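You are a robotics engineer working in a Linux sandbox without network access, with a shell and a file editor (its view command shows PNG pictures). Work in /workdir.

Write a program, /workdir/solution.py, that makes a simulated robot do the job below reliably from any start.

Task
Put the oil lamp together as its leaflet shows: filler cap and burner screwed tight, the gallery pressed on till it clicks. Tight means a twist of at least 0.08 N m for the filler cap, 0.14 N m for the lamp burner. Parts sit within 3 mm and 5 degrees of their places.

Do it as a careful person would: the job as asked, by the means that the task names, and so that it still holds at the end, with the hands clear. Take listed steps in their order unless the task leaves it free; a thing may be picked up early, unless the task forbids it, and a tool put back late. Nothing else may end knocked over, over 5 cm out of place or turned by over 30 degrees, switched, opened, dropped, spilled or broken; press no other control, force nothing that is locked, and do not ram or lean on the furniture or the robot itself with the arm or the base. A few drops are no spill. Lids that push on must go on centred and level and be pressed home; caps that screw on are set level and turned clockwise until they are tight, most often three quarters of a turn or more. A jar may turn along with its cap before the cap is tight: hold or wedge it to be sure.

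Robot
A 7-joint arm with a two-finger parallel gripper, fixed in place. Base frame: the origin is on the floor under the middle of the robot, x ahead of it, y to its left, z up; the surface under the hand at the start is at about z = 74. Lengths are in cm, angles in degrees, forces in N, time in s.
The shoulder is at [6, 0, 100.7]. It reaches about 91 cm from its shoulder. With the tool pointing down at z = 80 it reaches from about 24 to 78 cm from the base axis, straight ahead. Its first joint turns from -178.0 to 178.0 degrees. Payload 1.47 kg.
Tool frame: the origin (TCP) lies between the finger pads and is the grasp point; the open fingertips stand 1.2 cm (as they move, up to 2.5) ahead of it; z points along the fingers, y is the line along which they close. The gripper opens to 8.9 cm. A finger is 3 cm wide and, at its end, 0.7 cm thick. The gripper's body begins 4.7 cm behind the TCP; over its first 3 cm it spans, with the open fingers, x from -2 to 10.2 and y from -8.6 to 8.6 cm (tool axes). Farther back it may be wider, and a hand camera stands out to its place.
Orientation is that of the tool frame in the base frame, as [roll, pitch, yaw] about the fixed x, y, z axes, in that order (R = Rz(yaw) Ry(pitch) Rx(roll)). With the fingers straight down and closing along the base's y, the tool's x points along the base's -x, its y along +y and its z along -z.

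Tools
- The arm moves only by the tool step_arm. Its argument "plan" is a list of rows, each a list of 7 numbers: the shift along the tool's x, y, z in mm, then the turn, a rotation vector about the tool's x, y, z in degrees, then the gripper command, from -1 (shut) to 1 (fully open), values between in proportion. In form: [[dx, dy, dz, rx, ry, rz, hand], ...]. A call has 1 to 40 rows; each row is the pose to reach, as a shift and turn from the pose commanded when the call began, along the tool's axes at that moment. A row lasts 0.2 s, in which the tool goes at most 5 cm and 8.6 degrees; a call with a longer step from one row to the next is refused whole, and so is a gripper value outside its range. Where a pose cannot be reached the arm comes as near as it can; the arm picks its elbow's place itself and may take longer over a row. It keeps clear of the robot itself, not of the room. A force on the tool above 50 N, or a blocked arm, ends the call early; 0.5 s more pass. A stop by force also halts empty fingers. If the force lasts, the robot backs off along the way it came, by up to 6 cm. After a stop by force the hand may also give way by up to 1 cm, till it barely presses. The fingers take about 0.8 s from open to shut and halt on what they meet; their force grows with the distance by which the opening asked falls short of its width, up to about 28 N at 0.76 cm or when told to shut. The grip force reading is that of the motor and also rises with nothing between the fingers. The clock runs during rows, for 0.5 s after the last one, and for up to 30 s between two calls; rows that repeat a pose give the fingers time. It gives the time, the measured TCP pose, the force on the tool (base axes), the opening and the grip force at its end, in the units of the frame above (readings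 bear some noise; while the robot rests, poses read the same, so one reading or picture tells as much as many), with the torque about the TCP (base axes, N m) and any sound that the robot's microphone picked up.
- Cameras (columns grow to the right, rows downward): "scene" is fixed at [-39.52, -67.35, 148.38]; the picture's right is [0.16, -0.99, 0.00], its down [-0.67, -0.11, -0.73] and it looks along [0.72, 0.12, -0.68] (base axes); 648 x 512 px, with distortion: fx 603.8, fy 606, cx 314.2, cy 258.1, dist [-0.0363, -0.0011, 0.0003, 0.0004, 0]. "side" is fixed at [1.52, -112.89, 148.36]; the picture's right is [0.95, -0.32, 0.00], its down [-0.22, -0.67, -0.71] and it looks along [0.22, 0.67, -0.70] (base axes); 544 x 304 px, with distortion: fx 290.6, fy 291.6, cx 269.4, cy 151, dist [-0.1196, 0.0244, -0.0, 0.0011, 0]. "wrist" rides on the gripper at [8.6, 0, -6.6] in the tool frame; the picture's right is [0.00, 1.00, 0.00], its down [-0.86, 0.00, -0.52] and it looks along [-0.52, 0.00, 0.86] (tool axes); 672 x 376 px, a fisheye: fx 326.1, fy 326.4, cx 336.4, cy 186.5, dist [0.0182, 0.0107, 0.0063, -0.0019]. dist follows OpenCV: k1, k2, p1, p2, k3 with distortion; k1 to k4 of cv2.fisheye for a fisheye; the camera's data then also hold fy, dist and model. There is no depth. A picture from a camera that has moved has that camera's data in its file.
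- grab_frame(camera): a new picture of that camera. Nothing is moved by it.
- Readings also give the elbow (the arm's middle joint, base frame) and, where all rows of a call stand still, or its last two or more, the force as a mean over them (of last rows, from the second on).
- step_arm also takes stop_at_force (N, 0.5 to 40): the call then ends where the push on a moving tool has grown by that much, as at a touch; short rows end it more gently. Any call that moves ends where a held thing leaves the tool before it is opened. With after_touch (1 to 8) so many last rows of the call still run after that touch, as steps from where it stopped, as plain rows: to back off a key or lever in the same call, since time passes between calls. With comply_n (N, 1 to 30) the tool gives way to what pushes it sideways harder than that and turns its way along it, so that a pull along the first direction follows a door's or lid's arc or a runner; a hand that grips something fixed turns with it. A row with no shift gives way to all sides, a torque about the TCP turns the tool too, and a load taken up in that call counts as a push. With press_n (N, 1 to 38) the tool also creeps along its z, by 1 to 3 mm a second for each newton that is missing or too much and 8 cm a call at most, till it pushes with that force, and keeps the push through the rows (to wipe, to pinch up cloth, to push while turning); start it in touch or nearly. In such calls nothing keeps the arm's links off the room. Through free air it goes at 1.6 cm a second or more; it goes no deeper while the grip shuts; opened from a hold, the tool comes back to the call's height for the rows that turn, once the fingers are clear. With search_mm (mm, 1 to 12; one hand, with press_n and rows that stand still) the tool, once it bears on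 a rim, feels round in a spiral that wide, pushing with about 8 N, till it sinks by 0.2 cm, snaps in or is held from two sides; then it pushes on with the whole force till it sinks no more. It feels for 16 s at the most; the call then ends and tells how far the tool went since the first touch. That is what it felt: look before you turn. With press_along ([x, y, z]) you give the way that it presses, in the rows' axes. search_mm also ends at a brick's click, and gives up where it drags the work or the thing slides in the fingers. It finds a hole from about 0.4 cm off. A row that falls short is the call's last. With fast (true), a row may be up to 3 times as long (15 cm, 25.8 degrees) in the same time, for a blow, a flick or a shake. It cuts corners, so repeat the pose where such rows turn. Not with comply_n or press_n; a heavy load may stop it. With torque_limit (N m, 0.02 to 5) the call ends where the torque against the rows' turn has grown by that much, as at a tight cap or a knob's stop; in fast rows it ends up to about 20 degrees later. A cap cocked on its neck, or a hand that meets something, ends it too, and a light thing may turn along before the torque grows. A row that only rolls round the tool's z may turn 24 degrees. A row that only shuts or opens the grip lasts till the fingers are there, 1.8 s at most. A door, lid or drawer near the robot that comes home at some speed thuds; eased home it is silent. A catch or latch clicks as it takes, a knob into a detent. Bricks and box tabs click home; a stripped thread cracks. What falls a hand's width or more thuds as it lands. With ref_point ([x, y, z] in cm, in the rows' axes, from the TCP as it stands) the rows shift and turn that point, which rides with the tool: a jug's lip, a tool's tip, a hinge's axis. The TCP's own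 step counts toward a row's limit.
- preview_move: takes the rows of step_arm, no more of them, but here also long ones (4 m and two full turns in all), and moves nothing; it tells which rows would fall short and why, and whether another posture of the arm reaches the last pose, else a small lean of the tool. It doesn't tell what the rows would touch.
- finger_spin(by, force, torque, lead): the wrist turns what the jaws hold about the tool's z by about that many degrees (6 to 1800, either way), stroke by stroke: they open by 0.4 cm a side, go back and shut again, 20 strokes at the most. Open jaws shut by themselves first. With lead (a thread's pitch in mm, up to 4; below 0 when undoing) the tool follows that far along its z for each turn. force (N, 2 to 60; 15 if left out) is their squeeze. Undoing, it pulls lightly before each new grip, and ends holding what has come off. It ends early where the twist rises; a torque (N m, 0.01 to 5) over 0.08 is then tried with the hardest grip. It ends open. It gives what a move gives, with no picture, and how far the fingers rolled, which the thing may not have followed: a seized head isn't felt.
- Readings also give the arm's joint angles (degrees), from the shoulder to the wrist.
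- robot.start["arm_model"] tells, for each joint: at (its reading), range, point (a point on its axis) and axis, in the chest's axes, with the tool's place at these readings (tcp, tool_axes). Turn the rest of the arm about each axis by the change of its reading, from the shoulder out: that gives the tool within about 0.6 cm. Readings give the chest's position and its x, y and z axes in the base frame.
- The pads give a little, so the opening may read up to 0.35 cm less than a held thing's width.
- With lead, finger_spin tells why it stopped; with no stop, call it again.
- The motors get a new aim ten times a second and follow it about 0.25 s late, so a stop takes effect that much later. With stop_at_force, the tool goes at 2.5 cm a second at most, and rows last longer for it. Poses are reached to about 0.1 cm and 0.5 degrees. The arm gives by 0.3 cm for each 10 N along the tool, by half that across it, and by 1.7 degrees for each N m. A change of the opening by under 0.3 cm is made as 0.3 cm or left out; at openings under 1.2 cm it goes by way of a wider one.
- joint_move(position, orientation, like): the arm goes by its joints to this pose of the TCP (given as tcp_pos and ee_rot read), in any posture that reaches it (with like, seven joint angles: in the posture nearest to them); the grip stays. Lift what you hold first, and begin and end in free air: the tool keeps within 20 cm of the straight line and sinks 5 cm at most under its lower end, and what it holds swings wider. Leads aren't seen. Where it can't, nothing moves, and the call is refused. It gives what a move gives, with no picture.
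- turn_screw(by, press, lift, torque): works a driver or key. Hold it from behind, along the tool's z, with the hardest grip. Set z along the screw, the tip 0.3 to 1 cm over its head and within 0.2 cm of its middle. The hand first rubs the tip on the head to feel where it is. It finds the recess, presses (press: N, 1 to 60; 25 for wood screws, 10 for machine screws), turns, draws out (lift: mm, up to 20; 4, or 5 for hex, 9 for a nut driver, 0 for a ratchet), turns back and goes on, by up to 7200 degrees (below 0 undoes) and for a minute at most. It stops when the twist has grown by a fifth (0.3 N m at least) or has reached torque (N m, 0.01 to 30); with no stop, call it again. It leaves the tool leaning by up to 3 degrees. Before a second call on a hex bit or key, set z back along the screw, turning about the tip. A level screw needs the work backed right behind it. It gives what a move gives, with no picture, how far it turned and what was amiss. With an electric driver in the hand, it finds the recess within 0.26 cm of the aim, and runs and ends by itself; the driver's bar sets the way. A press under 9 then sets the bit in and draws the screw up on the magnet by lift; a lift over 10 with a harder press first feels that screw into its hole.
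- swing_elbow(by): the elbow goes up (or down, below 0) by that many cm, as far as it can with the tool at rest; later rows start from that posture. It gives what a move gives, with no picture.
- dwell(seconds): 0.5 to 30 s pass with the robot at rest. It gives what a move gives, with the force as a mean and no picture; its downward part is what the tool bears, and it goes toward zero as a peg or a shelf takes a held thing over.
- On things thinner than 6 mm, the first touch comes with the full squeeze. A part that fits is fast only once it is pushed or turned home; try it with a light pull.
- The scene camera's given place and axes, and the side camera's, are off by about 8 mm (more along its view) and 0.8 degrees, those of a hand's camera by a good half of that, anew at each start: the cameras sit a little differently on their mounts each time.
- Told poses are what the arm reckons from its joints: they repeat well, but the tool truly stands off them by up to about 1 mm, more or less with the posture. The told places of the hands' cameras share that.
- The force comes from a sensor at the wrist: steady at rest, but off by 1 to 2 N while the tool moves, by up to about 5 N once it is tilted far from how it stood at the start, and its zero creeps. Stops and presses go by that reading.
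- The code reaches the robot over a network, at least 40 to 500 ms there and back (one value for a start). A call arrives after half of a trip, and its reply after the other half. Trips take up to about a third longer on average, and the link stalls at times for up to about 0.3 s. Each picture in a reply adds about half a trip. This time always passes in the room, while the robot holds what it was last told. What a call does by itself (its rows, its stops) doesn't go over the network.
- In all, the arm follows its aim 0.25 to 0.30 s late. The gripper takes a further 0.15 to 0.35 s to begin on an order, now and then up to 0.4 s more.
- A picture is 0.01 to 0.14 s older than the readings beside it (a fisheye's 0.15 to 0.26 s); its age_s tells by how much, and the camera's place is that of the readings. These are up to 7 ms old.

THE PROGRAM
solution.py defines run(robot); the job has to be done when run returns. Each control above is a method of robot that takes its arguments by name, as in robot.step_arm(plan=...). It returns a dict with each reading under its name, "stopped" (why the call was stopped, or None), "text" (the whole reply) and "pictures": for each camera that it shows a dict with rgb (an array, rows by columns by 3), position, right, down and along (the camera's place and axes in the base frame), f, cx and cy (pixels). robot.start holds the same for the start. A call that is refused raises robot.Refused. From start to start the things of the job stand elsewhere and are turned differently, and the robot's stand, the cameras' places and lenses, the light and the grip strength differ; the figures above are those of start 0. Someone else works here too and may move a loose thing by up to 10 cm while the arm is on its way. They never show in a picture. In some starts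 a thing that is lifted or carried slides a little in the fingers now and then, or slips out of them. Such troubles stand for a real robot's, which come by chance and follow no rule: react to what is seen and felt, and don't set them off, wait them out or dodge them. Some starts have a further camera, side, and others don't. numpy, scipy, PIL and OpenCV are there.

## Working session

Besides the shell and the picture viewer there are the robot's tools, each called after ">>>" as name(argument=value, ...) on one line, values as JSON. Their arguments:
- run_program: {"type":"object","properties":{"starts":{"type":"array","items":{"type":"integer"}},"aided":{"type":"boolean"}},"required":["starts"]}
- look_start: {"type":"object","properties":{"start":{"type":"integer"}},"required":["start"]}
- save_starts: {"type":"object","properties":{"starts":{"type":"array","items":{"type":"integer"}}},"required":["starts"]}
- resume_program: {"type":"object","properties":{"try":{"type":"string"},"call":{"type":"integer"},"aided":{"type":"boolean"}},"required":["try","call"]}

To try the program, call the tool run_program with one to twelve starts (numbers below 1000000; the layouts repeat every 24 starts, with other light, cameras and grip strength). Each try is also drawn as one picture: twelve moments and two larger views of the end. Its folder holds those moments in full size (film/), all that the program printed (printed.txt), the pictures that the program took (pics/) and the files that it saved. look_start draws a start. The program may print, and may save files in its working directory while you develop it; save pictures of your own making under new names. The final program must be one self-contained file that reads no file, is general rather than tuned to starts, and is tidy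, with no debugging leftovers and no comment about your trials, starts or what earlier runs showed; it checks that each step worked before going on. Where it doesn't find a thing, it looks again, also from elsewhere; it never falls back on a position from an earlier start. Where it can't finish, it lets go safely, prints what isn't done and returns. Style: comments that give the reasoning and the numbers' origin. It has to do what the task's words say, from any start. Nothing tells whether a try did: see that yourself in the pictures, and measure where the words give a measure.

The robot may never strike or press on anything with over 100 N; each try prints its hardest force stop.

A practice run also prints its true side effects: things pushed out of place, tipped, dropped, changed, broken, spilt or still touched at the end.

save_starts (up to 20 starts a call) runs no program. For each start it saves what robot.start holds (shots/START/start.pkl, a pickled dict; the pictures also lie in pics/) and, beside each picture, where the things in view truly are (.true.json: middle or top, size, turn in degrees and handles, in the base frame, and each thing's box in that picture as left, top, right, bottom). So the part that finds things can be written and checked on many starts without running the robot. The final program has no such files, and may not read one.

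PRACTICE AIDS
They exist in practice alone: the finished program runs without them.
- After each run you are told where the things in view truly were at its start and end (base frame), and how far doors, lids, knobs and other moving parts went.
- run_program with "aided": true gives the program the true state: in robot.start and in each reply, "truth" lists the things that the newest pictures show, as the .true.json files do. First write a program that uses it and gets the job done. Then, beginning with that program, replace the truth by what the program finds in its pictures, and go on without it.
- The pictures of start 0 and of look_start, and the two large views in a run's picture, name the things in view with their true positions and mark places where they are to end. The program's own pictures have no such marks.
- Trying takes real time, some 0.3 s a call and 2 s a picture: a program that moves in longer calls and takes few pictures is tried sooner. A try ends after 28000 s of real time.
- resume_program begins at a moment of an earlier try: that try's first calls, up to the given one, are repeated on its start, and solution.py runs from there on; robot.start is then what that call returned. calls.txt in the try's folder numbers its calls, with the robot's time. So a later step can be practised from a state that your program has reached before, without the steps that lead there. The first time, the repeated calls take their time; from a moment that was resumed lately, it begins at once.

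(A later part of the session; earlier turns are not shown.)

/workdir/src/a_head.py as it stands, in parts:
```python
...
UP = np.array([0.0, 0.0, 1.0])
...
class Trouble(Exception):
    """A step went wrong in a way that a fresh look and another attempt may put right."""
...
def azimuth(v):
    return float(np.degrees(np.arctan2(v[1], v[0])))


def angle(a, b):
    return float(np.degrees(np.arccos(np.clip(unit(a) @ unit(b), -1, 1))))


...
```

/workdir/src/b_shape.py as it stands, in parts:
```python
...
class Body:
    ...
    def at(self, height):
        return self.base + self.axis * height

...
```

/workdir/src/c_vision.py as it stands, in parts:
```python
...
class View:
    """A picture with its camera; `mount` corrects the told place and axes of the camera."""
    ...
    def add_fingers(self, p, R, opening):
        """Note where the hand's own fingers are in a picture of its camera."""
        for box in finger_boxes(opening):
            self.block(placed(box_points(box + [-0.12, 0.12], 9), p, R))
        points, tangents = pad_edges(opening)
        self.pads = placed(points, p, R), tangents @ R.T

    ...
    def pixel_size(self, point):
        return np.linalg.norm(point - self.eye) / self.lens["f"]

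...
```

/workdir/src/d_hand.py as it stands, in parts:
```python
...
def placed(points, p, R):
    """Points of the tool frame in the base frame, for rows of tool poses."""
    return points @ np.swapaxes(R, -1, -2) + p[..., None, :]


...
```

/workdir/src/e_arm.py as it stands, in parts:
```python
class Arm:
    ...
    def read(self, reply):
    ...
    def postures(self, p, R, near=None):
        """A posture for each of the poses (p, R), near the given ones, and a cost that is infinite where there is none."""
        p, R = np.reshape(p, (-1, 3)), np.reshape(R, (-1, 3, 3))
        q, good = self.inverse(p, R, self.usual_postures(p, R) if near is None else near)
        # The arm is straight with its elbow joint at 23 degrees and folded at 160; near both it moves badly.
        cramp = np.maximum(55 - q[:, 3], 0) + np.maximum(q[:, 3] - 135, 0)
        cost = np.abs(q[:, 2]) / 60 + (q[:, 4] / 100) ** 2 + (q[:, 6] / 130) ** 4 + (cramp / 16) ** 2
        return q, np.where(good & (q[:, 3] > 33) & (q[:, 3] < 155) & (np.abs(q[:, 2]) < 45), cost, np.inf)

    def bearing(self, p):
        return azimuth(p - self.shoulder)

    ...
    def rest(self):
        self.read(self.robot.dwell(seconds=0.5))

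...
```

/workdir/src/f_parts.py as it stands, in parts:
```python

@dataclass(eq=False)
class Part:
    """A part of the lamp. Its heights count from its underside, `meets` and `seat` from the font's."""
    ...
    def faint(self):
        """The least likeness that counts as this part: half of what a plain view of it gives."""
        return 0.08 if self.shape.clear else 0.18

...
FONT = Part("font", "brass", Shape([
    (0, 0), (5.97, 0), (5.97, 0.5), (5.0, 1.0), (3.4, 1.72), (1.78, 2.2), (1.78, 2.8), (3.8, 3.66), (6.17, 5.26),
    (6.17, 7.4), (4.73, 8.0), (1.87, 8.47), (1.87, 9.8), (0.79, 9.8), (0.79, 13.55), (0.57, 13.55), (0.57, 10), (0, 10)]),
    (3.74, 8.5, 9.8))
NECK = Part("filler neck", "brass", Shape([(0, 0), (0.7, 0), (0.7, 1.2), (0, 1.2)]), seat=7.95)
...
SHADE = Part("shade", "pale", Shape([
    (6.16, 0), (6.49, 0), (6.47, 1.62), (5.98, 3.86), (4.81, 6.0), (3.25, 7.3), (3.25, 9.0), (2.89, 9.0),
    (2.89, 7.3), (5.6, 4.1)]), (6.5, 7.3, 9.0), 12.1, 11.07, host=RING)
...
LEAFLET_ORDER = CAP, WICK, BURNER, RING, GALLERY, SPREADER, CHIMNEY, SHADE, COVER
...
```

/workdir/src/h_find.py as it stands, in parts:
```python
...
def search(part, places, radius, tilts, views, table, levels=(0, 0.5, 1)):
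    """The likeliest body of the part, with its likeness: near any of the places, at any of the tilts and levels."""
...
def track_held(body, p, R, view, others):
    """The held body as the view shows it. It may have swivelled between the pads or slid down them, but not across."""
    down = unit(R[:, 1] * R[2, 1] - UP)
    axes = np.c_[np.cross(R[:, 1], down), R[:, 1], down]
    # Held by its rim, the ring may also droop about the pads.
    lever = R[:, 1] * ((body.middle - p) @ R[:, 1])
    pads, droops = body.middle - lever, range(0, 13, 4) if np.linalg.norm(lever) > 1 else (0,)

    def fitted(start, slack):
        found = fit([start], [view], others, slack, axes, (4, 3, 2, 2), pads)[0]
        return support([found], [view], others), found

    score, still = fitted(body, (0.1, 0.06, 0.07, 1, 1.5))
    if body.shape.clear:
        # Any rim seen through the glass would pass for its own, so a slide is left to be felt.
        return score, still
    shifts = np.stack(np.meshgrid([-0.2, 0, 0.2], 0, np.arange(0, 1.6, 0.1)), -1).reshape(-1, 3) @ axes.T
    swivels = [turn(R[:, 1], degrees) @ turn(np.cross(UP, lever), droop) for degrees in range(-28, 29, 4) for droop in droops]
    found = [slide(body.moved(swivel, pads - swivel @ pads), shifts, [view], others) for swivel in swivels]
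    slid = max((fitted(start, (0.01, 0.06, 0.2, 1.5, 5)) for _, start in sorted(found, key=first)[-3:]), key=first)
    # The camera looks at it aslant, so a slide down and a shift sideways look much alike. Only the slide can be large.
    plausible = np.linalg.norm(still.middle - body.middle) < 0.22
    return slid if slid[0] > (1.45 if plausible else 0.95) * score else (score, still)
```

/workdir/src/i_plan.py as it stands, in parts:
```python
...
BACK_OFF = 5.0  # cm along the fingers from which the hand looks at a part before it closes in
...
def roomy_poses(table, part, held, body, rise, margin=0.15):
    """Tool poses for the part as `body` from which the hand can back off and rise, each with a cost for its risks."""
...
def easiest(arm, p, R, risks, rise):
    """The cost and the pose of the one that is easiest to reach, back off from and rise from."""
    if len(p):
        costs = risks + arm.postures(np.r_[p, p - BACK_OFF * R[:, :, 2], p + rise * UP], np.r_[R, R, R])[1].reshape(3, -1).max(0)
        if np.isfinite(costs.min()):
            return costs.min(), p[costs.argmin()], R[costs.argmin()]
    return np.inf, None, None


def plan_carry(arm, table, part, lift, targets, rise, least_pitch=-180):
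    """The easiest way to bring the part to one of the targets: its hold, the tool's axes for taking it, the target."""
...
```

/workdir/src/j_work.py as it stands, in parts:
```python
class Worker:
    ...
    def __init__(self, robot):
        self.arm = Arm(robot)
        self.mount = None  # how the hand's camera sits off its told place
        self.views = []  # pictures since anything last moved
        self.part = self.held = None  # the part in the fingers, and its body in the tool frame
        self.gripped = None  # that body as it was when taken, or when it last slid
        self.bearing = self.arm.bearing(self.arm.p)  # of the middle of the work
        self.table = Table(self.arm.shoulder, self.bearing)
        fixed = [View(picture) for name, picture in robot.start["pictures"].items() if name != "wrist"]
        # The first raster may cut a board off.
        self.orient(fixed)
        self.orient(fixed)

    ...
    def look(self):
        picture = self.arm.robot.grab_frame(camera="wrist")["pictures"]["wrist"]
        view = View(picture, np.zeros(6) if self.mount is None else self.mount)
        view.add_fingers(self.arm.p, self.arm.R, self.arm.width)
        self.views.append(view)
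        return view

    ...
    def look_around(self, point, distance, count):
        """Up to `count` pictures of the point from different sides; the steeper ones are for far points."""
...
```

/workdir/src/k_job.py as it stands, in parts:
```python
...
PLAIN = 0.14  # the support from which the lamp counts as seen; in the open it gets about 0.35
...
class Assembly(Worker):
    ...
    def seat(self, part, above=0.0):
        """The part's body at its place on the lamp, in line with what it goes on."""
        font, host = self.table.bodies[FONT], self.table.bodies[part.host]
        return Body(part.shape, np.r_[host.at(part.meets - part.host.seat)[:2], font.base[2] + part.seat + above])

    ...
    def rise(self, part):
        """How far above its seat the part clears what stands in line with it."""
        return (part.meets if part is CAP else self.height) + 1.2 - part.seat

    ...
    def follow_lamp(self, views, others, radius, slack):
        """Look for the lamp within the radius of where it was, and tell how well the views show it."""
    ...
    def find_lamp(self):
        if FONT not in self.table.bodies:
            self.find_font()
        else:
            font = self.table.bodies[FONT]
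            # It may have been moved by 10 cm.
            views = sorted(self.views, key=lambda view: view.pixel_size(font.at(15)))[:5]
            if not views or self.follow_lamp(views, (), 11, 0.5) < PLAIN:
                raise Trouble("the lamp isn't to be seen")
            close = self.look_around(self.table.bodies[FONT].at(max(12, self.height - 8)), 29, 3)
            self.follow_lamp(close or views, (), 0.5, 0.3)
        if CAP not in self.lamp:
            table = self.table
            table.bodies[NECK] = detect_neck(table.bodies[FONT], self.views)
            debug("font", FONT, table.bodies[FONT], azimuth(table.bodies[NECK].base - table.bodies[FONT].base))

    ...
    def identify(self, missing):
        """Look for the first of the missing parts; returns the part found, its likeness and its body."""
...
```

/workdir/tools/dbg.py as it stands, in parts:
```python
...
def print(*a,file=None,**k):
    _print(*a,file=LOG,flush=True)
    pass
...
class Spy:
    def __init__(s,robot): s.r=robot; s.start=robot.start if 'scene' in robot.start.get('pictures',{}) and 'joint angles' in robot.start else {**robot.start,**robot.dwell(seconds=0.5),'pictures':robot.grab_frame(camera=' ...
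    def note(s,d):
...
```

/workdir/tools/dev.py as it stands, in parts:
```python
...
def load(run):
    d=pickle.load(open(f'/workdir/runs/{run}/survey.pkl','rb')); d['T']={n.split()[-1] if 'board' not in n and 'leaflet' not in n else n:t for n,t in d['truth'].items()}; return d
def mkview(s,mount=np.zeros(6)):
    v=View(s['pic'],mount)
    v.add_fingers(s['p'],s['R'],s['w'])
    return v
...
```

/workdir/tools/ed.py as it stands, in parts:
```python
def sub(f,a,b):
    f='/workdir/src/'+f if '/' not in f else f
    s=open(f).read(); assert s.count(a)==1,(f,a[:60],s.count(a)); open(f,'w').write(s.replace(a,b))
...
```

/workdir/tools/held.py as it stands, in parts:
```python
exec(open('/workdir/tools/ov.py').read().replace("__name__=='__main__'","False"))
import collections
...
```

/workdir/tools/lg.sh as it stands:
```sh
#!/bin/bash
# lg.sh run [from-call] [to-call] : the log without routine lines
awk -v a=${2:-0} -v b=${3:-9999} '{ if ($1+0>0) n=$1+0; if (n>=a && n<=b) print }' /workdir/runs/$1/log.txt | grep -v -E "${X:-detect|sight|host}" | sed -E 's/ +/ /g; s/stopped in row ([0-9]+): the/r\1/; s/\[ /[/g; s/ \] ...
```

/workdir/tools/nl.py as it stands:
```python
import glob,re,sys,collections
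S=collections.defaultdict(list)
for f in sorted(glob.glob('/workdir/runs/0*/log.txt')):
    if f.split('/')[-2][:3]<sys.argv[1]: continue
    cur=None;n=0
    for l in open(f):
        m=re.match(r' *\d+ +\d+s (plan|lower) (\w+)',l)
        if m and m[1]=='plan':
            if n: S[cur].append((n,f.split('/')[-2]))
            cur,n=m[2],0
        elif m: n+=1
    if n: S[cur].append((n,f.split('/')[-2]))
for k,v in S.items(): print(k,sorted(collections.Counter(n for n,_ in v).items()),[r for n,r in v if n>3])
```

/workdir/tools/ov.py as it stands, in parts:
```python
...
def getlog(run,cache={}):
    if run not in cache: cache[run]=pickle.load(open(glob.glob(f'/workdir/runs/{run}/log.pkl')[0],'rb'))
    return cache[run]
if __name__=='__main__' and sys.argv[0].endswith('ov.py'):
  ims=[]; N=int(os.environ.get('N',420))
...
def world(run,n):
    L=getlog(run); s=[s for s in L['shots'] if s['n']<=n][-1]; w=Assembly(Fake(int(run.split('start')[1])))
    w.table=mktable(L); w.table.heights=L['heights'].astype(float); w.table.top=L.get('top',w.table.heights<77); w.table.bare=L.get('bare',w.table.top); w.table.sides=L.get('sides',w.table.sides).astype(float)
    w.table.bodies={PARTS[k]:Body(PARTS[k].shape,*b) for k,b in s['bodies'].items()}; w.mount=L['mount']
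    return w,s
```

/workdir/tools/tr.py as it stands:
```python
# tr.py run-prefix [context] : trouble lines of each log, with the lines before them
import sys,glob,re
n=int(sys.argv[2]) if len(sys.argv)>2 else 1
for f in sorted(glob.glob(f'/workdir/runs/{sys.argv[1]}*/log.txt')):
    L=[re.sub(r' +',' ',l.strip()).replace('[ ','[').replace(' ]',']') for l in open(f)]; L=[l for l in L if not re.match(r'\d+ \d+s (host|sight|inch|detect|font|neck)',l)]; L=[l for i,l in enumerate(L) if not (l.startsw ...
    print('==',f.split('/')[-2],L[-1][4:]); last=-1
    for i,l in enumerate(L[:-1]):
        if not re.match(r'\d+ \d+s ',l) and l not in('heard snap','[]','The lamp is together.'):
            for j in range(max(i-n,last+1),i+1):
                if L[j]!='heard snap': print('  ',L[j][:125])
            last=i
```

```bash
cd /workdir; export OMP_NUM_THREADS=1 OPENBLAS_NUM_THREADS=1; python3 - <<'E'
import glob,re
import numpy as np
for f in sorted(glob.glob('/workdir/runs/04[36]*/log.txt')+glob.glob('/workdir/runs/03[78]*/log.txt')):
    for l in open(f):
        m=re.search(r'(\d+) +\d+s held (\w+) e\[(.*?)\] tilt (\d+)/(\d+) T\[.*?\] ([\d.]+) \[(.*?)\] ([\d.]+)',l)
        if m:
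            e=np.array(m[3].split(),float); d=np.array(m[7].split(),float)
            if np.linalg.norm(d)>0.35 or float(m[8])>7: print(f.split('/')[-2],m[1],m[2],'sup',m[6],'move',round(np.linalg.norm(d),2),m[8],'err',round(np.linalg.norm(e),2),m[4],m[5])
E
sed -n 8,31p src/c_vision.py
```

```text
037_start120 224 ring sup 0.33 move 0.44 0.39 err 0.28 0 1
037_start124 254 ring sup 0.36 move 0.38 1.21 err 0.07 1 2
037_start127 251 ring sup 0.30 move 0.64 1.14 err 0.11 1 2
037_start127 371 shade sup 0.31 move 0.6 2.43 err 0.07 3 3
037_start129 227 ring sup 0.29 move 0.62 0.52 err 0.33 1 2
037_start129 302 spreader sup 0.28 move 0.28 8.15 err 0.34 8 1
037_start134 211 ring sup 0.33 move 0.36 0.85 err 0.17 1 1
037_start138 362 ring sup 0.29 move 0.55 0.49 err 0.23 0 1
038_start122 281 ring sup 0.29 move 0.88 1.77 err 0.33 2 4
038_start123 277 ring sup 0.31 move 0.44 0.36 err 0.35 0 1
038_start124 248 ring sup 0.29 move 0.46 0.62 err 0.25 1 1
038_start124 331 spreader sup 0.20 move 0.23 28.70 err 0.76 29 29
038_start124 334 spreader sup 0.17 move 0.22 24.32 err 1.26 17 64
038_start124 342 spreader sup 0.23 move 1.12 27.12 err 2.04 26 59
038_start124 345 spreader sup 0.10 move 0.47 11.54 err 2.43 11 86
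038_start126 242 ring sup 0.29 move 0.43 0.71 err 0.31 12 12
038_start126 247 ring sup 0.23 move 0.78 1.16 err 0.61 1 4
038_start126 254 ring sup 0.11 move 0.46 11.89 err 1.59 12 3
038_start129 156 burner sup 0.20 move 0.59 0.50 err 0.06 1 1
038_start129 405 shade sup 0.29 move 0.67 3.02 err 0.12 3 3
038_start130 233 ring sup 0.29 move 0.58 0.45 err 0.33 0 2
038_start133 224 ring sup 0.30 move 0.4 0.26 err 0.31 0 1
038_start135 244 ring sup 0.13 move 1.24 0.53 err 0.3 1 7
038_start136 212 ring sup 0.28 move 0.35 0.48 err 0.2 1 1
038_start139 211 ring sup 0.12 move 1.3 11.79 err 0.24 12 8
038_start139 213 ring sup 0.17 move 0.73 7.52 err 0.85 8 12
043_start132 174 cap sup 0.34 move 0.59 2.39 err 0.58 103 105
043_start132 213 cap sup 0.42 move 0.34 17.13 err 0.31 17 2
046_start124 255 ring sup 0.32 move 0.41 1.18 err 0.27 1 1
046_start129 306 ring sup 0.31 move 0.36 0.74 err 0.25 0 1
046_start129 466 shade sup 0.12 move 1.55 0.91 err 1.36 1 0
046_start132 225 ring sup 0.34 move 0.36 0.65 err 0.16 1 1
046_start133 277 ring sup 0.30 move 0.4 0.42 err 0.26 0 1
046_start140 230 ring sup 0.28 move 0.46 0.86 err 0.37 1 1
046_start144 280 ring sup 0.31 move 0.99 4.18 err 0.3 4 5
046_start148 233 ring sup 0.25 move 1.06 4.42 err 0.34 5 6
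046_start149 294 ring sup 0.28 move 0.41 0.25 err 0.28 0 1
046_start149 299 ring sup 0.30 move 0.43 4.41 err 0.24 4 4
046_start149 425 shade sup 0.37 move 0.58 0.29 err 0.07 0 0
046_start162 355 ring sup 0.30 move 0.51 0.26 err 0.25 0 2
046_start166 305 ring sup 0.26 move 0.45 0.29 err 0.29 0 2

class View:
    """A picture with its camera; `mount` corrects the told place and axes of the camera."""

    def __init__(self, picture, mount=np.zeros(6)):
        self.lens = {k: picture.get(k) for k in ("f", "fy", "cx", "cy", "dist", "model")}
        self.told = np.array(picture["position"], float), np.array([picture[k] for k in ("right", "down", "along")])
        self.image = blur(picture["rgb"].astype(np.float32), 0.6)
        self.light = blur(self.image.mean(2), 4) + 25
        self.blocked = np.zeros(self.light.shape, np.uint8)
        self.correct(mount)

    def add_fingers(self, p, R, opening):
        """Note where the hand's own fingers are in a picture of its camera."""
        for box in finger_boxes(opening):
            self.block(placed(box_points(box + [-0.12, 0.12], 9), p, R))
        points, tangents = pad_edges(opening)
        self.pads = placed(points, p, R), tangents @ R.T

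    def correct(self, mount):
        position, axes = self.told
        self.eye = position + mount[:3] @ axes
        self.axes = Rotation.from_rotvec(mount[3:]).as_matrix().T @ axes
```

```bash
cd /workdir; export OMP_NUM_THREADS=1 OPENBLAS_NUM_THREADS=1
cat > /tmp/e1.py <<'E'
exec(open('/workdir/tools/ed.py').read())
sub('f_parts.py','return 0.08 if self.shape.clear else 0.18','return 0.08 if self.shape.clear else FAINT')
sub('f_parts.py','''@dataclass(eq=False)
class Part:''','''FAINT = 0.18  # half the support that a plain view of an opaque part gives


@dataclass(eq=False)
class Part:''')
sub('f_parts.py','"""The least likeness that counts as this part: half of what a plain view of it gives."""','"""The least likeness that counts as this part."""')
sub('h_find.py','return slid if slid[0] > (1.45 if plausible else 0.95) * score else (score, still)','return slid if slid[0] > max((1.45 if plausible else 0.95) * score, FAINT) else (score, still)')
sub('e_arm.py','''        cost = np.abs(q[:, 2]) / 60 + (q[:, 4] / 100) ** 2 + (q[:, 6] / 130) ** 4 + (cramp / 16) ** 2
''','''        # With the wrist straight, two joints line up: the tool wavers and the elbow swings about.
        straight = np.maximum(20 - np.abs(q[:, 5]), 0)
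        cost = np.abs(q[:, 2]) / 60 + (q[:, 4] / 100) ** 2 + (q[:, 6] / 130) ** 4 + (cramp / 16) ** 2 + (straight / 9) ** 2
''')
sub('i_plan.py','''        costs = risks + arm.postures(np.r_[p, p - BACK_OFF * R[:, :, 2], p + rise * UP], np.r_[R, R, R])[1].reshape(3, -1).max(0)
''','''        way = [p - BACK_OFF * R[:, :, 2], *(p + height * UP for height in np.linspace(0, rise, 2 + int(rise / 6)))]
        costs = risks + arm.postures(way, [R] * len(way))[1].reshape(len(way), -1).max(0)
''')
sub('j_work.py','''        picture = self.arm.robot.grab_frame(camera="wrist")["pictures"]["wrist"]
        view = View(picture, np.zeros(6) if self.mount is None else self.mount)
        view.add_fingers(self.arm.p, self.arm.R, self.arm.width)
''','''        """A picture of the hand's camera, taken anew if the arm has crept on since its last reading."""
        arm = self.arm
        for _ in range(5):
            picture = arm.robot.grab_frame(camera="wrist")["pictures"]["wrist"]
            if np.linalg.norm(picture["position"] - placed(self.lens, arm.p, arm.R)) < 0.15:
                break
            arm.rest()
        view = View(picture, np.zeros(6) if self.mount is None else self.mount)
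        view.add_fingers(arm.p, arm.R, arm.width)
''')
sub('j_work.py','''        self.mount = None  # how the hand's camera sits off its told place
''','''        self.lens = (robot.start["pictures"]["wrist"]["position"] - self.arm.p) @ self.arm.R  # the camera's told place on the hand
        self.mount = None  # how it sits off that place
''')
sub('k_job.py','''            if not views or self.follow_lamp(views, (), 11, 0.5) < PLAIN:
                raise Trouble("the lamp isn't to be seen")
            close = self.look_around(self.table.bodies[FONT].at(max(12, self.height - 8)), 29, 3)
            self.follow_lamp(close or views, (), 0.5, 0.3)
''','''            # If the shade has been left askew on it, that hides most of it.
            for screens in ([], [self.seat(SHADE)]) if self.offered is SHADE and SHADE not in self.lamp else ([],):
                if views and self.follow_lamp(views, screens, 11, 0.5) > PLAIN:
                    break
            else:
                raise Trouble("the lamp isn't to be seen")
            close = self.look_around(self.table.bodies[FONT].at(max(12, self.height - 8)), 29, 3)
            self.follow_lamp(close or views, screens, 0.5, 0.3)
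''')
E
python3 /tmp/e1.py; sed -i "s/'pictures':robot.grab_frame(camera='scene')\['pictures'\]/'pictures':{**robot.grab_frame(camera='scene')['pictures'],**robot.grab_frame(camera='wrist')['pictures']}/" tools/dbg.py; python3 tools/build.py tools/dbg.py
cat > /tmp/t1.py <<'E'
exec(open('/workdir/tools/ov.py').read().replace("__name__=='__main__'","False"))
np.set_printoptions(precision=2,suppress=True,linewidth=200)
run='046_start129'; L=getlog(run)
for n0,n1 in ((487,516),(517,546),(547,576)):
    w,s=world(run,n1); w.lamp=[FONT,NECK,*LEAFLET_ORDER[:7]]
    V=[mkview(s,L['mount']) for s in L['shots'] if n0<=s['n']<=n1]; font=w.table.bodies[FONT]
    views = sorted(V, key=lambda view: view.pixel_size(font.at(15)))[:5]
    print(len(V),[round(w.follow_lamp(views,o,11,0.5),3) for o in ([],[w.seat(SHADE)])], w.table.bodies[FONT].base)
    w.views=V; w.offered=SHADE; w.table.bodies.pop(SHADE,None); p,sc,b=w.identify([SHADE]); print(p.name,sc,b.middle,b.tilt)
# shade plan
for run,n in (('046_start129',449),('046_start141',470),('046_start162',462),('046_start124',440)):
    w,s=world(run,n); w.lamp=[FONT,NECK,*LEAFLET_ORDER[:7]]; t=time.time()
    held,R,target=plan_carry(w.arm,w.table,SHADE,4,[w.seat(SHADE)],w.rise(SHADE),-20)
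    c,p,R2=easiest(w.arm,*roomy_poses(w.table,SHADE,held,target,w.rise(SHADE),-0.35),w.rise(SHADE))
    print(run,round(time.time()-t,1),round(c,2),round(angle(R2[:,2],-UP)),round(azimuth(R2[:,2])-w.arm.bearing(p)))
    print(w.arm.postures([p+UP*h for h in np.linspace(0,w.rise(SHADE),4)],[R2]*4)[0].round())
E
python3 /tmp/t1.py
```

```text
9 [np.float64(0.116), np.float64(0.255)] [ 69.15 -15.    74.  ]
shade 0.2189553863893647 [ 69.15 -15.27  90.41] 9.858444200269108
9 [np.float64(0.114), np.float64(0.266)] [ 69.15 -15.    74.  ]
shade 0.22631974061618715 [ 68.87 -14.95  90.37] 2.3617080617120942
9 [np.float64(0.115), np.float64(0.27)] [ 69.18 -15.04  74.  ]
shade 0.23849989854374257 [ 69.23 -14.85  90.4 ] 9.336611976273712
046_start129 39.9 0.14 70 -2
[[-12.  28.  -0. 130.   4. -47.  -2.]
 [-12.  19.  -0. 131.   5. -40.  -2.]
 [-11.  11.  -0. 129.   6. -31.  -4.]
 [-10.   5.  -0. 127.  11. -22.  -9.]]
046_start141 37.1 0.63 70 2
[[-63.  24.   0. 137.  -4. -51.   1.]
 [-63.  14.   0. 138.  -4. -42.   2.]
 [-64.   6.   0. 137.  -6. -33.   4.]
 [-65.  -1.  -0. 134. -11. -23.   8.]]
046_start162 36.1 0.06 70 -3
[[-55.  30.  -0. 125.   6. -45.  -3.]
 [-55.  22.  -0. 126.   8. -38.  -4.]
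 [-54.  15.  -0. 125.  11. -30.  -7.]
 [-53.   9.  -1. 121.  18. -21. -15.]]
046_start124 38.9 0.68 70 -3
[[-53.  23.  -0. 138.   8. -51.  -3.]
 [-53.  14.  -0. 139.  10. -43.  -5.]
 [-52.   6.  -0. 137.  13. -33.  -9.]
 [-50.  -1.   0. 134.  23. -24. -18.]]
```

>>> run_program(starts=[129,145,146,147,150,151,152,153,154,155,156,157], aided=true)

```text
start 129: the program ran to its end; ended at 930 s after 450 calls; force stops 0; side effects: none; picture: runs/047_start129/film.png
truly, at the start (base frame, cm): lamp font middle [69.1, -15.1, 80.8], turned 6.0 degrees; tube wick middle [57.8, 9.1, 77.0], turned 145.0 degrees; shade ring middle [67.7, 23.5, 75.9], turned -16.0 degrees; flame spreader middle [56.1, 23.4, 75.8], turned 6.0 degrees; lamp chimney middle [59.6, -53.0, 82.2], turned -119.0 degrees; lamp shade middle [70.5, -34.0, 79.5], turned -173.0 degrees; dust cover middle [51.6, -39.9, 76.4], turned 99.0 degrees; filler cap middle [76.7, 6.8, 75.9], turned 117.0 degrees; lamp burner middle [56.5, 0.2, 77.3], turned -171.0 degrees; chimney gallery middle [53.3, 17.3, 76.5], turned -39.0 degrees
truly, at the end (base frame, cm): lamp font middle [69.1, -15.1, 80.8], turned 6.0 degrees; tube wick middle [69.2, -15.0, 85.8], turned 124.0 degrees; shade ring middle [69.2, -15.0, 85.1], turned -90.0 degrees; flame spreader middle [69.2, -15.0, 87.7], turned 123.0 degrees; lamp chimney middle [69.1, -15.0, 93.3], turned -95.0 degrees; lamp shade middle [69.3, -15.0, 89.6], turned -178.0 degrees; dust cover middle [69.2, -15.0, 101.2], turned 119.0 degrees; filler cap middle [73.8, -14.6, 83.1], turned 73.0 degrees; lamp burner middle [69.1, -15.1, 85.0], turned -180.0 degrees; chimney gallery middle [69.1, -15.1, 86.1], turned -90.0 degrees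; burner board middle [64.7, 9.4, 75.3], turned -93.0 degrees

start 145: the program ran to its end; ended at 794 s after 436 calls; force stops 0; side effects: none; picture: runs/047_start145/film.png
truly, at the start (base frame, cm): lamp font middle [65.9, -4.7, 80.8], turned -162.0 degrees; tube wick middle [73.4, 13.8, 77.0], turned 68.0 degrees; shade ring middle [71.1, 29.6, 75.9], turned 86.0 degrees; flame spreader middle [51.7, 22.6, 76.7], turned 163.0 degrees; lamp chimney middle [51.3, -37.4, 82.2], turned 69.0 degrees; lamp shade middle [71.3, -25.5, 79.5], turned -20.0 degrees; dust cover middle [67.2, -42.6, 76.4], turned 97.0 degrees; filler cap middle [57.5, 26.0, 75.9], turned 156.0 degrees; lamp burner middle [51.8, 33.6, 77.3], turned 118.0 degrees; chimney gallery middle [64.7, 14.2, 76.5], turned -81.0 degrees
truly, at the end (base frame, cm): lamp font middle [65.7, -4.7, 80.8], turned -163.0 degrees; tube wick middle [65.8, -4.7, 85.8], turned 50.0 degrees; shade ring middle [65.8, -4.7, 85.1], turned 40.0 degrees; flame spreader middle [65.8, -4.7, 87.7], turned 141.0 degrees; lamp chimney middle [65.8, -4.7, 93.3], turned 106.0 degrees; lamp shade middle [65.8, -4.7, 89.6], turned -83.0 degrees; dust cover middle [65.9, -4.7, 101.2], turned 136.0 degrees; filler cap middle [61.3, -6.1, 83.1], turned 115.0 degrees; lamp burner middle [65.7, -4.7, 85.0], turned 81.0 degrees; chimney gallery middle [65.7, -4.7, 86.1], turned -100.0 degrees

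start 146: the program ran to its end; ended at 722 s after 411 calls; force stops 0; side effects: none; picture: runs/047_start146/film.png
truly, at the start (base frame, cm): lamp font middle [71.1, -4.7, 80.8], turned -84.0 degrees; tube wick middle [54.4, 28.9, 77.0], turned 65.0 degrees; shade ring middle [65.9, 33.2, 75.9], turned 16.0 degrees; flame spreader middle [72.7, 13.3, 76.7], turned 23.0 degrees; lamp chimney middle [53.0, -38.7, 82.2], turned -109.0 degrees; lamp shade middle [55.7, -22.5, 79.5], turned 102.0 degrees; dust cover middle [63.8, -38.0, 76.4], turned -69.0 degrees; filler cap middle [64.6, 21.2, 75.9], turned -168.0 degrees; lamp burner middle [50.5, 16.5, 77.1], turned 128.0 degrees; chimney gallery middle [77.3, 19.5, 76.5], turned 83.0 degrees; burner board middle [64.4, 19.8, 75.3], turned -87.0 degrees; shade board middle [63.0, -30.3, 74.5], turned -81.0 degrees
truly, at the end (base frame, cm): lamp font middle [71.1, -4.8, 80.8], turned -85.0 degrees; tube wick middle [71.1, -4.8, 85.8], turned 27.0 degrees; shade ring middle [71.1, -4.8, 85.1], turned -22.0 degrees; flame spreader middle [71.1, -4.8, 87.7], turned 10.0 degrees; lamp chimney middle [71.1, -4.9, 93.3], turned -71.0 degrees; lamp shade middle [71.1, -4.7, 89.6], turned 127.0 degrees; dust cover middle [71.2, -4.8, 101.2], turned -30.0 degrees; lamp burner middle [71.1, -4.8, 85.0], turned 15.0 degrees; chimney gallery middle [71.1, -4.8, 86.1], turned 63.0 degrees; burner board middle [64.4, 19.8, 75.3], turned -87.0 degrees

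start 147: the program ran to its end; ended at 807 s after 445 calls; force stops 0; side effects: none; picture: runs/047_start147/film.png
truly, at the start (base frame, cm): lamp font middle [45.3, -52.1, 80.8], turned -36.0 degrees; tube wick middle [56.8, -23.8, 77.0], turned 16.0 degrees; shade ring middle [72.5, -24.9, 75.9], turned -57.0 degrees; flame spreader middle [64.2, -39.1, 76.7], turned -47.0 degrees; lamp chimney middle [8.0, -67.5, 82.2], turned 33.0 degrees; lamp shade middle [27.1, -73.0, 79.5], turned -136.0 degrees; dust cover middle [17.5, -57.4, 76.4], turned -103.0 degrees; filler cap middle [63.0, -17.2, 75.9], turned 166.0 degrees; lamp burner middle [48.1, -27.5, 77.3], turned -24.0 degrees; chimney gallery middle [58.6, -37.9, 76.5], turned -35.0 degrees
truly, at the end (base frame, cm): lamp font middle [43.2, -49.4, 80.8], turned -36.0 degrees; tube wick middle [43.3, -49.4, 85.8], turned -14.0 degrees; shade ring middle [43.3, -49.4, 85.1], turned -116.0 degrees; flame spreader middle [43.3, -49.4, 87.7], turned -45.0 degrees; lamp chimney middle [43.2, -49.5, 93.3], turned 63.0 degrees; lamp shade middle [43.3, -49.4, 89.6], turned 160.0 degrees; dust cover middle [43.3, -49.5, 101.2], turned -104.0 degrees; filler cap middle [47.0, -52.1, 83.1], turned 155.0 degrees; lamp burner middle [43.2, -49.4, 85.0], turned -53.0 degrees; chimney gallery middle [43.2, -49.4, 86.1], turned -52.0 degrees

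start 150: the program ran to its end; ended at 685 s after 417 calls; force stops 0; side effects: none; picture: runs/047_start150/film.png
truly, at the start (base frame, cm): lamp font middle [65.7, -19.0, 80.8], turned 75.0 degrees; tube wick middle [66.6, 3.3, 77.0], turned -95.0 degrees; shade ring middle [70.1, 19.1, 75.8], turned 128.0 degrees; flame spreader middle [72.6, -2.3, 76.7], turned -7.0 degrees; lamp chimney middle [54.1, -58.1, 82.2], turned -23.0 degrees; lamp shade middle [70.1, -52.2, 79.5], turned 24.0 degrees; dust cover middle [53.8, -49.6, 76.4], turned -111.0 degrees; filler cap middle [70.7, 4.5, 75.9], turned -177.0 degrees; lamp burner middle [53.1, 18.0, 77.1], turned 70.0 degrees; chimney gallery middle [53.5, 0.8, 76.5], turned -126.0 degrees
truly, at the end (base frame, cm): lamp font middle [65.6, -18.9, 80.8], turned 77.0 degrees; tube wick middle [65.6, -19.0, 85.8], turned -111.0 degrees; shade ring middle [65.6, -19.0, 85.1], turned 82.0 degrees; flame spreader middle [65.6, -19.0, 87.7], turned -18.0 degrees; lamp chimney middle [65.6, -18.9, 93.3], turned 7.0 degrees; lamp shade middle [65.7, -19.0, 89.6], turned 56.0 degrees; dust cover middle [65.7, -19.0, 101.2], turned -83.0 degrees; filler cap middle [66.7, -14.4, 83.1], turned -117.0 degrees; lamp burner middle [65.6, -18.9, 85.0], turned -31.0 degrees; chimney gallery middle [65.6, -18.9, 86.1], turned -143.0 degrees; burner board middle [65.2, 4.3, 75.3], turned -90.0 degrees

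start 151: the program ran to its end; ended at 717 s after 429 calls; force stops 0; side effects: none; picture: runs/047_start151/film.png
truly, at the start (base frame, cm): lamp font middle [32.9, -51.0, 80.8], turned 128.0 degrees; tube wick middle [49.0, -25.6, 77.0], turned -39.0 degrees; shade ring middle [67.0, -32.7, 75.9], turned -20.0 degrees; flame spreader middle [55.1, -25.9, 76.7], turned -90.0 degrees; lamp chimney middle [1.6, -76.4, 82.2], turned 71.0 degrees; lamp shade middle [29.0, -72.7, 79.5], turned 159.0 degrees; dust cover middle [11.9, -59.2, 75.9], turned -65.0 degrees; filler cap middle [50.3, -34.8, 75.9], turned 85.0 degrees; lamp burner middle [42.6, -30.4, 77.1], turned -88.0 degrees; chimney gallery middle [52.3, -44.9, 76.5], turned 101.0 degrees; burner board middle [54.4, -38.3, 75.3], turned -134.0 degrees
truly, at the end (base frame, cm): lamp font middle [32.9, -50.9, 80.8], turned 128.0 degrees; tube wick middle [32.9, -50.9, 85.8], turned -75.0 degrees; shade ring middle [32.8, -50.9, 85.1], turned -66.0 degrees; flame spreader middle [32.8, -50.9, 87.7], turned -122.0 degrees; lamp chimney middle [32.8, -50.8, 93.3], turned 110.0 degrees; lamp shade middle [32.9, -50.9, 89.5], turned 78.0 degrees; dust cover middle [32.9, -50.9, 101.2], turned 13.0 degrees; lamp burner middle [32.9, -50.9, 85.0], turned -144.0 degrees; chimney gallery middle [32.9, -50.9, 86.1], turned 87.0 degrees; burner board middle [54.4, -38.3, 75.3], turned -134.0 degrees

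start 152: the program ran to its end; ended at 930 s after 553 calls; force stops 0; side effects: none; picture: runs/047_start152/film.png
truly, at the start (base frame, cm): lamp font middle [56.2, 43.0, 80.8], turned 33.0 degrees; tube wick middle [19.4, 60.8, 77.0], turned -71.0 degrees; shade ring middle [35.4, 64.9, 75.9], turned -52.0 degrees; flame spreader middle [44.9, 58.5, 76.7], turned 90.0 degrees; lamp chimney middle [73.1, 8.1, 82.2], turned -79.0 degrees; lamp shade middle [75.5, 31.8, 79.5], turned -69.0 degrees; dust cover middle [62.3, 17.5, 76.4], turned 63.0 degrees; filler cap middle [25.1, 61.6, 75.9], turned 175.0 degrees; lamp burner middle [29.5, 49.9, 77.3], turned 51.0 degrees; chimney gallery middle [40.5, 53.6, 76.5], turned 152.0 degrees
truly, at the end (base frame, cm): lamp font middle [53.6, 40.8, 80.8], turned 33.0 degrees; tube wick middle [53.6, 40.7, 85.8], turned -97.0 degrees; shade ring middle [53.6, 40.8, 85.1], turned -99.0 degrees; flame spreader middle [53.6, 40.8, 87.7], turned 65.0 degrees; lamp chimney middle [53.5, 40.8, 93.3], turned -53.0 degrees; lamp shade middle [53.5, 40.9, 89.6], turned -55.0 degrees; dust cover middle [53.6, 40.9, 101.2], turned 98.0 degrees; filler cap middle [57.5, 43.3, 83.1], turned -164.0 degrees; lamp burner middle [53.6, 40.8, 85.0], turned 13.0 degrees; chimney gallery middle [53.6, 40.8, 86.1], turned 169.0 degrees

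start 153: the program ran to its end; ended at 910 s after 563 calls; force stops 0; side effects: none; picture: runs/047_start153/film.png
truly, at the start (base frame, cm): lamp font middle [69.1, -15.1, 80.8], turned 6.0 degrees; tube wick middle [57.8, 9.1, 77.0], turned 145.0 degrees; shade ring middle [67.7, 23.5, 75.9], turned -16.0 degrees; flame spreader middle [56.1, 23.4, 75.8], turned 6.0 degrees; lamp chimney middle [59.6, -53.0, 82.2], turned -119.0 degrees; lamp shade middle [70.5, -34.0, 79.5], turned -173.0 degrees; dust cover middle [51.6, -39.9, 76.4], turned 99.0 degrees; filler cap middle [76.7, 6.8, 75.9], turned 117.0 degrees; lamp burner middle [56.5, 0.2, 77.3], turned -171.0 degrees; chimney gallery middle [53.3, 17.3, 76.5], turned -39.0 degrees
truly, at the end (base frame, cm): lamp font middle [69.1, -15.1, 80.8], turned 6.0 degrees; tube wick middle [69.2, -15.1, 85.8], turned 122.0 degrees; shade ring middle [69.2, -15.1, 85.1], turned -89.0 degrees; flame spreader middle [69.2, -15.1, 87.7], turned 124.0 degrees; lamp chimney middle [69.2, -15.1, 93.3], turned -88.0 degrees; lamp shade middle [69.2, -15.0, 89.5], turned -178.0 degrees; dust cover middle [69.3, -15.1, 101.2], turned 131.0 degrees; filler cap middle [73.8, -14.7, 83.0], turned 86.0 degrees; lamp burner middle [69.1, -15.1, 85.0], turned -133.0 degrees; chimney gallery middle [69.1, -15.1, 86.1], turned -69.0 degrees; burner board middle [64.7, 9.4, 75.3], turned -93.0 degrees

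start 154: the program ran to its end; ended at 746 s after 390 calls; force stops 0; side effects: none; picture: runs/047_start154/film.png
truly, at the start (base frame, cm): lamp font middle [66.7, -2.2, 80.8], turned -88.0 degrees; tube wick middle [77.0, 12.1, 77.0], turned 27.0 degrees; shade ring middle [69.0, 25.5, 75.9], turned -90.0 degrees; flame spreader middle [58.1, 32.3, 76.7], turned 8.0 degrees; lamp chimney middle [56.5, -38.2, 82.2], turned 22.0 degrees; lamp shade middle [58.1, -22.0, 79.5], turned 121.0 degrees; dust cover middle [70.7, -35.5, 76.4], turned 173.0 degrees; filler cap middle [54.3, 33.2, 75.9], turned -1.0 degrees; lamp burner middle [52.9, 14.0, 77.3], turned 75.0 degrees; chimney gallery middle [56.1, 22.7, 76.5], turned 135.0 degrees; burner board middle [64.5, 20.0, 75.3], turned -90.0 degrees
truly, at the end (base frame, cm): lamp font middle [66.7, -2.3, 80.8], turned -89.0 degrees; tube wick middle [66.7, -2.3, 85.8], turned 28.0 degrees; shade ring middle [66.8, -2.3, 85.1], turned -121.0 degrees; flame spreader middle [66.7, -2.3, 87.7], turned -25.0 degrees; lamp chimney middle [66.7, -2.4, 93.3], turned 63.0 degrees; lamp shade middle [66.8, -2.3, 89.6], turned 134.0 degrees; dust cover middle [66.8, -2.4, 101.2], turned -159.0 degrees; filler cap middle [66.8, -7.0, 83.1], turned -69.0 degrees; lamp burner middle [66.7, -2.3, 85.0], turned 62.0 degrees; chimney gallery middle [66.7, -2.3, 86.1], turned 105.0 degrees; burner board middle [64.5, 20.0, 75.3], turned -90.0 degrees

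start 155: the program ran to its end; ended at 800 s after 447 calls; force stops 0; side effects: none; picture: runs/047_start155/film.png
truly, at the start (base frame, cm): lamp font middle [70.6, -3.9, 80.8], turned 60.0 degrees; tube wick middle [57.0, 33.9, 77.0], turned 49.0 degrees; shade ring middle [69.4, 33.4, 75.9], turned -17.0 degrees; flame spreader middle [58.7, 13.2, 76.7], turned 123.0 degrees; lamp chimney middle [72.3, -34.4, 82.2], turned -60.0 degrees; lamp shade middle [69.2, -21.6, 79.5], turned 166.0 degrees; dust cover middle [51.6, -28.4, 75.9], turned -60.0 degrees; filler cap middle [64.8, 18.9, 75.9], turned 174.0 degrees; lamp burner middle [50.5, 13.1, 77.1], turned -142.0 degrees; chimney gallery middle [65.0, 11.5, 76.5], turned -90.0 degrees
truly, at the end (base frame, cm): lamp font middle [70.5, -3.9, 80.8], turned 61.0 degrees; tube wick middle [70.5, -3.9, 85.8], turned 16.0 degrees; shade ring middle [70.6, -3.9, 85.1], turned -27.0 degrees; flame spreader middle [70.6, -3.8, 87.7], turned 104.0 degrees; lamp chimney middle [70.5, -3.9, 93.3], turned -33.0 degrees; lamp shade middle [70.6, -3.8, 89.6], turned 172.0 degrees; dust cover middle [70.5, -3.9, 101.2], turned 120.0 degrees; lamp burner middle [70.5, -3.9, 85.0], turned -59.0 degrees; chimney gallery middle [70.5, -3.9, 86.1], turned -86.0 degrees; burner board middle [64.5, 20.0, 75.3], turned -90.0 degrees

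start 156: the program ran to its end; ended at 752 s after 453 calls; force stops 0; side effects: none; picture: runs/047_start156/film.png
truly, at the start (base frame, cm): lamp font middle [68.3, -21.5, 80.8], turned -81.0 degrees; tube wick middle [52.9, 11.5, 77.0], turned -87.0 degrees; shade ring middle [73.0, 14.7, 75.9], turned 7.0 degrees; flame spreader middle [57.2, 13.8, 76.7], turned -62.0 degrees; lamp chimney middle [54.2, -57.5, 82.2], turned 98.0 degrees; lamp shade middle [67.1, -46.1, 79.5], turned 174.0 degrees; dust cover middle [54.6, -47.1, 76.4], turned -51.0 degrees; filler cap middle [61.7, 16.7, 75.9], turned -79.0 degrees; lamp burner middle [52.7, 2.7, 77.3], turned 83.0 degrees; chimney gallery middle [66.4, -0.8, 76.5], turned 42.0 degrees; burner board middle [64.5, 5.9, 75.3], turned -90.0 degrees
truly, at the end (base frame, cm): lamp font middle [68.3, -21.5, 80.8], turned -81.0 degrees; tube wick middle [68.3, -21.6, 85.8], turned -113.0 degrees; shade ring middle [68.4, -21.5, 85.1], turned -25.0 degrees; flame spreader middle [68.3, -21.6, 87.7], turned -92.0 degrees; lamp chimney middle [68.4, -21.5, 93.3], turned 124.0 degrees; lamp shade middle [68.4, -21.5, 89.6], turned -162.0 degrees; dust cover middle [68.4, -21.6, 101.2], turned -26.0 degrees; lamp burner middle [68.3, -21.5, 85.0], turned 71.0 degrees; chimney gallery middle [68.3, -21.5, 86.1], turned 26.0 degrees; burner board middle [64.5, 5.9, 75.3], turned -90.0 degrees

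start 157: the program ran to its end; ended at 688 s after 400 calls; force stops 0; side effects: none; picture: runs/047_start157/film.png
truly, at the start (base frame, cm): lamp font middle [34.2, -55.5, 80.8], turned -22.0 degrees; tube wick middle [57.6, -23.2, 77.0], turned -152.0 degrees; shade ring middle [64.6, -36.6, 75.9], turned -118.0 degrees; flame spreader middle [49.5, -29.8, 76.7], turned -58.0 degrees; lamp chimney middle [0.7, -76.0, 82.2], turned 63.0 degrees; lamp shade middle [23.8, -80.6, 79.5], turned 134.0 degrees; dust cover middle [11.0, -64.1, 76.4], turned -52.0 degrees; filler cap middle [55.0, -27.5, 75.9], turned -108.0 degrees; lamp burner middle [40.4, -31.7, 77.1], turned -81.0 degrees; chimney gallery middle [50.0, -43.2, 76.5], turned 26.0 degrees
truly, at the end (base frame, cm): lamp font middle [34.3, -55.3, 80.8], turned -20.0 degrees; tube wick middle [34.3, -55.4, 85.8], turned -177.0 degrees; shade ring middle [34.3, -55.4, 85.1], turned -139.0 degrees; flame spreader middle [34.3, -55.3, 87.7], turned -80.0 degrees; lamp chimney middle [34.2, -55.4, 93.3], turned 100.0 degrees; lamp shade middle [34.3, -55.3, 89.6], turned 149.0 degrees; dust cover middle [34.3, -55.4, 101.2], turned -20.0 degrees; filler cap middle [38.7, -56.9, 83.1], turned -150.0 degrees; lamp burner middle [34.3, -55.3, 85.0], turned -29.0 degrees; chimney gallery middle [34.3, -55.3, 86.1], turned 17.0 degrees
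```

```bash
cd /workdir; python3 tools/tr.py 047; python3 tools/nl.py 047; grep -h "plan shade" runs/047*/log.txt | awk '{print $6}' | sort | uniq -c
```

```text
== 047_start129 449 calls 79 pics 1472 s real 175 cpu
   385 806s held shade e[0.02 0.02 0.05] tilt 0/0 T[0.05 -0.03 -0.] 0.42 [0.05 0.01 0.02] 0.14
   refused joint_move it found no way there; nothing moved
== 047_start145 436 calls 82 pics 1336 s real 159 cpu
   49 98s hover cap e[-1.51 -8.84 -0.] tilt 0/0 -0.00
   filler cap: it is no longer where it was seen
== 047_start146 411 calls 72 pics 1323 s real 155 cpu
== 047_start147 445 calls 82 pics 1324 s real 145 cpu
== 047_start150 417 calls 74 pics 1272 s real 162 cpu
== 047_start151 429 calls 77 pics 1346 s real 164 cpu
== 047_start152 553 calls 108 pics 1483 s real 184 cpu
   196 327s hover burner e[4.78 -8.58 0.03] tilt 0/0 -0.00
   burner: it is no longer where it was seen
   336 554s grip gallery 5.07
   stopped 337 stopped in row 5: the held thing left the tool; the commanded pose is now the measured one
   gallery: it slipped out of the fingers
== 047_start153 563 calls 110 pics 1485 s real 206 cpu
   165 270s held burner e[-0.03 -0.07 -0.03] tilt 0/0 T[-0.03 0.07 0.03] 0.27 [-0.01 -0.01 -0.] 0.18
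   burner: the arm stopped on its way
   218 344s held burner e[0.01 -0.01 -0.] tilt 1/0 T[0.01 0.01 0.] 0.31 [-0.01 0.02 0.46] 0.97
   heard thud
   burner: it slipped out of the fingers
== 047_start154 390 calls 66 pics 1268 s real 146 cpu
== 047_start155 445 calls 78 pics 1406 s real 171 cpu
   374 672s held shade e[0.04 0.04 0.04] tilt 1/1 T[0.05 -0.04 0.02] 0.38 [0.04 -0.02 0.07] 0.24
   refused joint_move it found no way there; nothing moved
   refused joint_move it found no way there; nothing moved
== 047_start156 452 calls 82 pics 1345 s real 149 cpu
   296 503s grip chimney 3.84
   stopped 297 stopped in row 5: the held thing left the tool; the commanded pose is now the measured one
   chimney: it slipped out of the fingers
   375 606s plan shade True 70.00 [-8.46 0. 3.96] 70.00
   refused joint_move it found no way there; nothing moved
== 047_start157 400 calls 70 pics 1299 s real 160 cpu
cap [(1, 12)] []
wick [(1, 12)] []
burner [(1, 12)] []
ring [(1, 12)] []
gallery [(1, 11), (2, 1)] []
spreader [(1, 12)] []
chimney [(1, 10), (2, 2)] []
shade [(1, 11), (4, 1)] ['047_start156']
cover [(1, 9), (3, 3)] []
      3 60.00
      9 70.00
```

```bash
cd /workdir; tools/lg.sh 047_start153 160 175 | cut -c1-200; grep -n "jm " runs/047_start153/log.txt | cut -c1-260; echo; X="detect" tools/lg.sh 047_start156 375 425 | cut -c1-130; python3 - <<'E'
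import pickle
L=pickle.load(open('/workdir/runs/047_start153/log.pkl','rb'))
for t in L['trace']:
    if 163<=t[0]<=171: print(t[:5])
E
```

```text
160 263s hover burner e[-0.03 -0.01 0.03] tilt 0/0 0.35
163 269s grip burner 2.91
165 270s held burner e[-0.03 -0.07 -0.03] tilt 0/0 T[-0.03 0.07 0.03] 0.27 [-0.01 -0.01 -0.] 0.18
 jm [0.18 5.62 -0. 104.77 -0.1 69.62 -2.28] [-0.6 7.2 0.8 108.2 -0.2 63.6 -2.2] the held thing left the tool; the commanded pose is now the measured o
burner: the arm stopped on its way
63:      jm [  0.18   5.62  -0.   104.77  -0.1   69.62  -2.28] [ -0.6   7.2   0.8 108.2  -0.2  63.6  -2.2] the held thing left the tool; the commanded pose is now the measured one
73:      jm [ -0.06   8.47   0.   101.14   0.4   70.63  -5.59] [ -0.5   8.7   0.4 102.4   0.4  68.1  -5.6] the held thing left the tool; the commanded pose is now the measured one

375 606s sight font e[0.07 0.09 -0.03] tilt 0/0 0.27 [-0. -0.02 0.]
375 606s host gallery e[0.06 0.05 -0.01] tilt 0/0 0.18 [-0.01 -0.01 0.]
375 606s sits chimney e[0.04 0.07 0.31] tilt 0/0 0.24 [-0.02 0.04 0.3] 0.10 3
375 606s plan shade True 70.00 [-8.46 0. 3.96] 70.00
 refused joint_move it found no way there; nothing moved
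386 660s hover shade e[0.07 0.03 0.] tilt 0/0 0.45
389 666s grip shade 6.44
391 668s held shade e[0.09 0.02 -0.03] tilt 1/1 T[-0.01 -0.07 0.06] 0.43 [0.05 -0.02 0.02] 0.31
396 674s held shade e[-0.05 0.06 0.1] tilt 1/2 T[0.08 -0.05 -0.1] 0.27 [-0.08 0.03 0.05] 0.84
396 674s sight font e[0.13 0.05 -0.03] tilt 0/0 0.28 [0.07 -0.04 0.]
396 674s host ring e[0.06 0.09 0.01] tilt 0/0 0.36 [0.03 0.02 0.]
399 682s held shade e[-0.18 0.05 0.13] tilt 1/2 T[0.06 -0.01 -0.22] 0.23 [0.02 -0. -0.05] 0.45
402 686s lower shade e[-0.09 0.06 0.08] tilt 0/3 0.81 [-1.4 0.1 -2.6] 
404 687s held shade e[-0.18 0.12 0.06] tilt 0/3 T[-0.02 -0.07 -0.21] 0.24 [-0.02 0. 0.] 0.21
407 691s lower shade e[-0.14 0.07 0.13] tilt 0/3 0.86 [-0.8 0. -2.] 
409 692s held shade e[-0.14 0.05 0.1] tilt 0/3 T[0.05 -0.01 -0.18] 0.22 [-0.01 -0. -0.] 0.36
412 696s lower shade e[-0.18 0.13 0.07] tilt 0/3 0.90 [-0.4 -0.1 -1.7] 
414 698s held shade e[-0.12 0.04 0.03] tilt 1/2 T[-0.01 -0.01 -0.13] 0.27 [0. -0.01 0.08] 1.11
417 702s lower shade e[-0.01 0.09 0.11] tilt 0/1 0.14 [0. 0. -3.6] 
420 705s sight font e[0.11 0.05 -0.03] tilt 0/0 0.18 [-0.03 -0. 0.]
420 705s host ring e[0.02 0.07 0.01] tilt 0/0 0.26 [-0.01 -0.01 -0.]
420 705s sits shade e[0.03 0.08 -0.03] tilt 0/0 0.32 [0.02 0.02 -0.] 0.12 1
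420 705s plan cover True 10.00 [-0.73 0. 3.97] 10.00
(163, 'step_arm', [56.49, 0.12, 79.43], [180.0, 0.0, 2.5], [-0.6, 21.2, 0.7, 120.3, -0.5, 38.4, -2.0])
(164, 'step_arm', [56.5, 0.12, 83.47], [179.9, 0.0, 2.5], [-0.6, 16.7, 0.8, 119.1, -0.4, 44.2, -2.0])
(166, 'joint_move', [57.11, 0.12, 96.84], [179.8, -0.9, 2.5], [-0.6, 7.2, 0.8, 108.2, -0.2, 63.6, -2.2])
(167, 'step_arm', [57.08, 0.15, 96.8], [179.7, -0.8, 2.5], [-0.5, 7.2, 0.8, 108.3, -0.4, 63.7, -2.0])
(168, 'step_arm', [57.06, 0.17, 99.76], [179.7, -0.8, 2.5], [-0.5, 6.1, 0.8, 104.8, -0.4, 68.3, -2.1])
(169, 'step_arm', [57.08, 0.17, 99.79], [179.7, -0.8, 2.5], [-0.5, 6.1, 0.8, 104.7, -0.4, 68.4, -2.1])
(170, 'joint_move', [46.67, 19.34, 101.9], [179.8, -30.9, 25.6], [24.7, -25.3, 0.8, 145.0, 0.4, 29.3, -0.4])
(171, 'dwell', [46.66, 19.35, 101.9], [179.8, -30.9, 25.6], [24.7, -25.3, 0.8, 145.0, 0.4, 29.3, -0.4])
```

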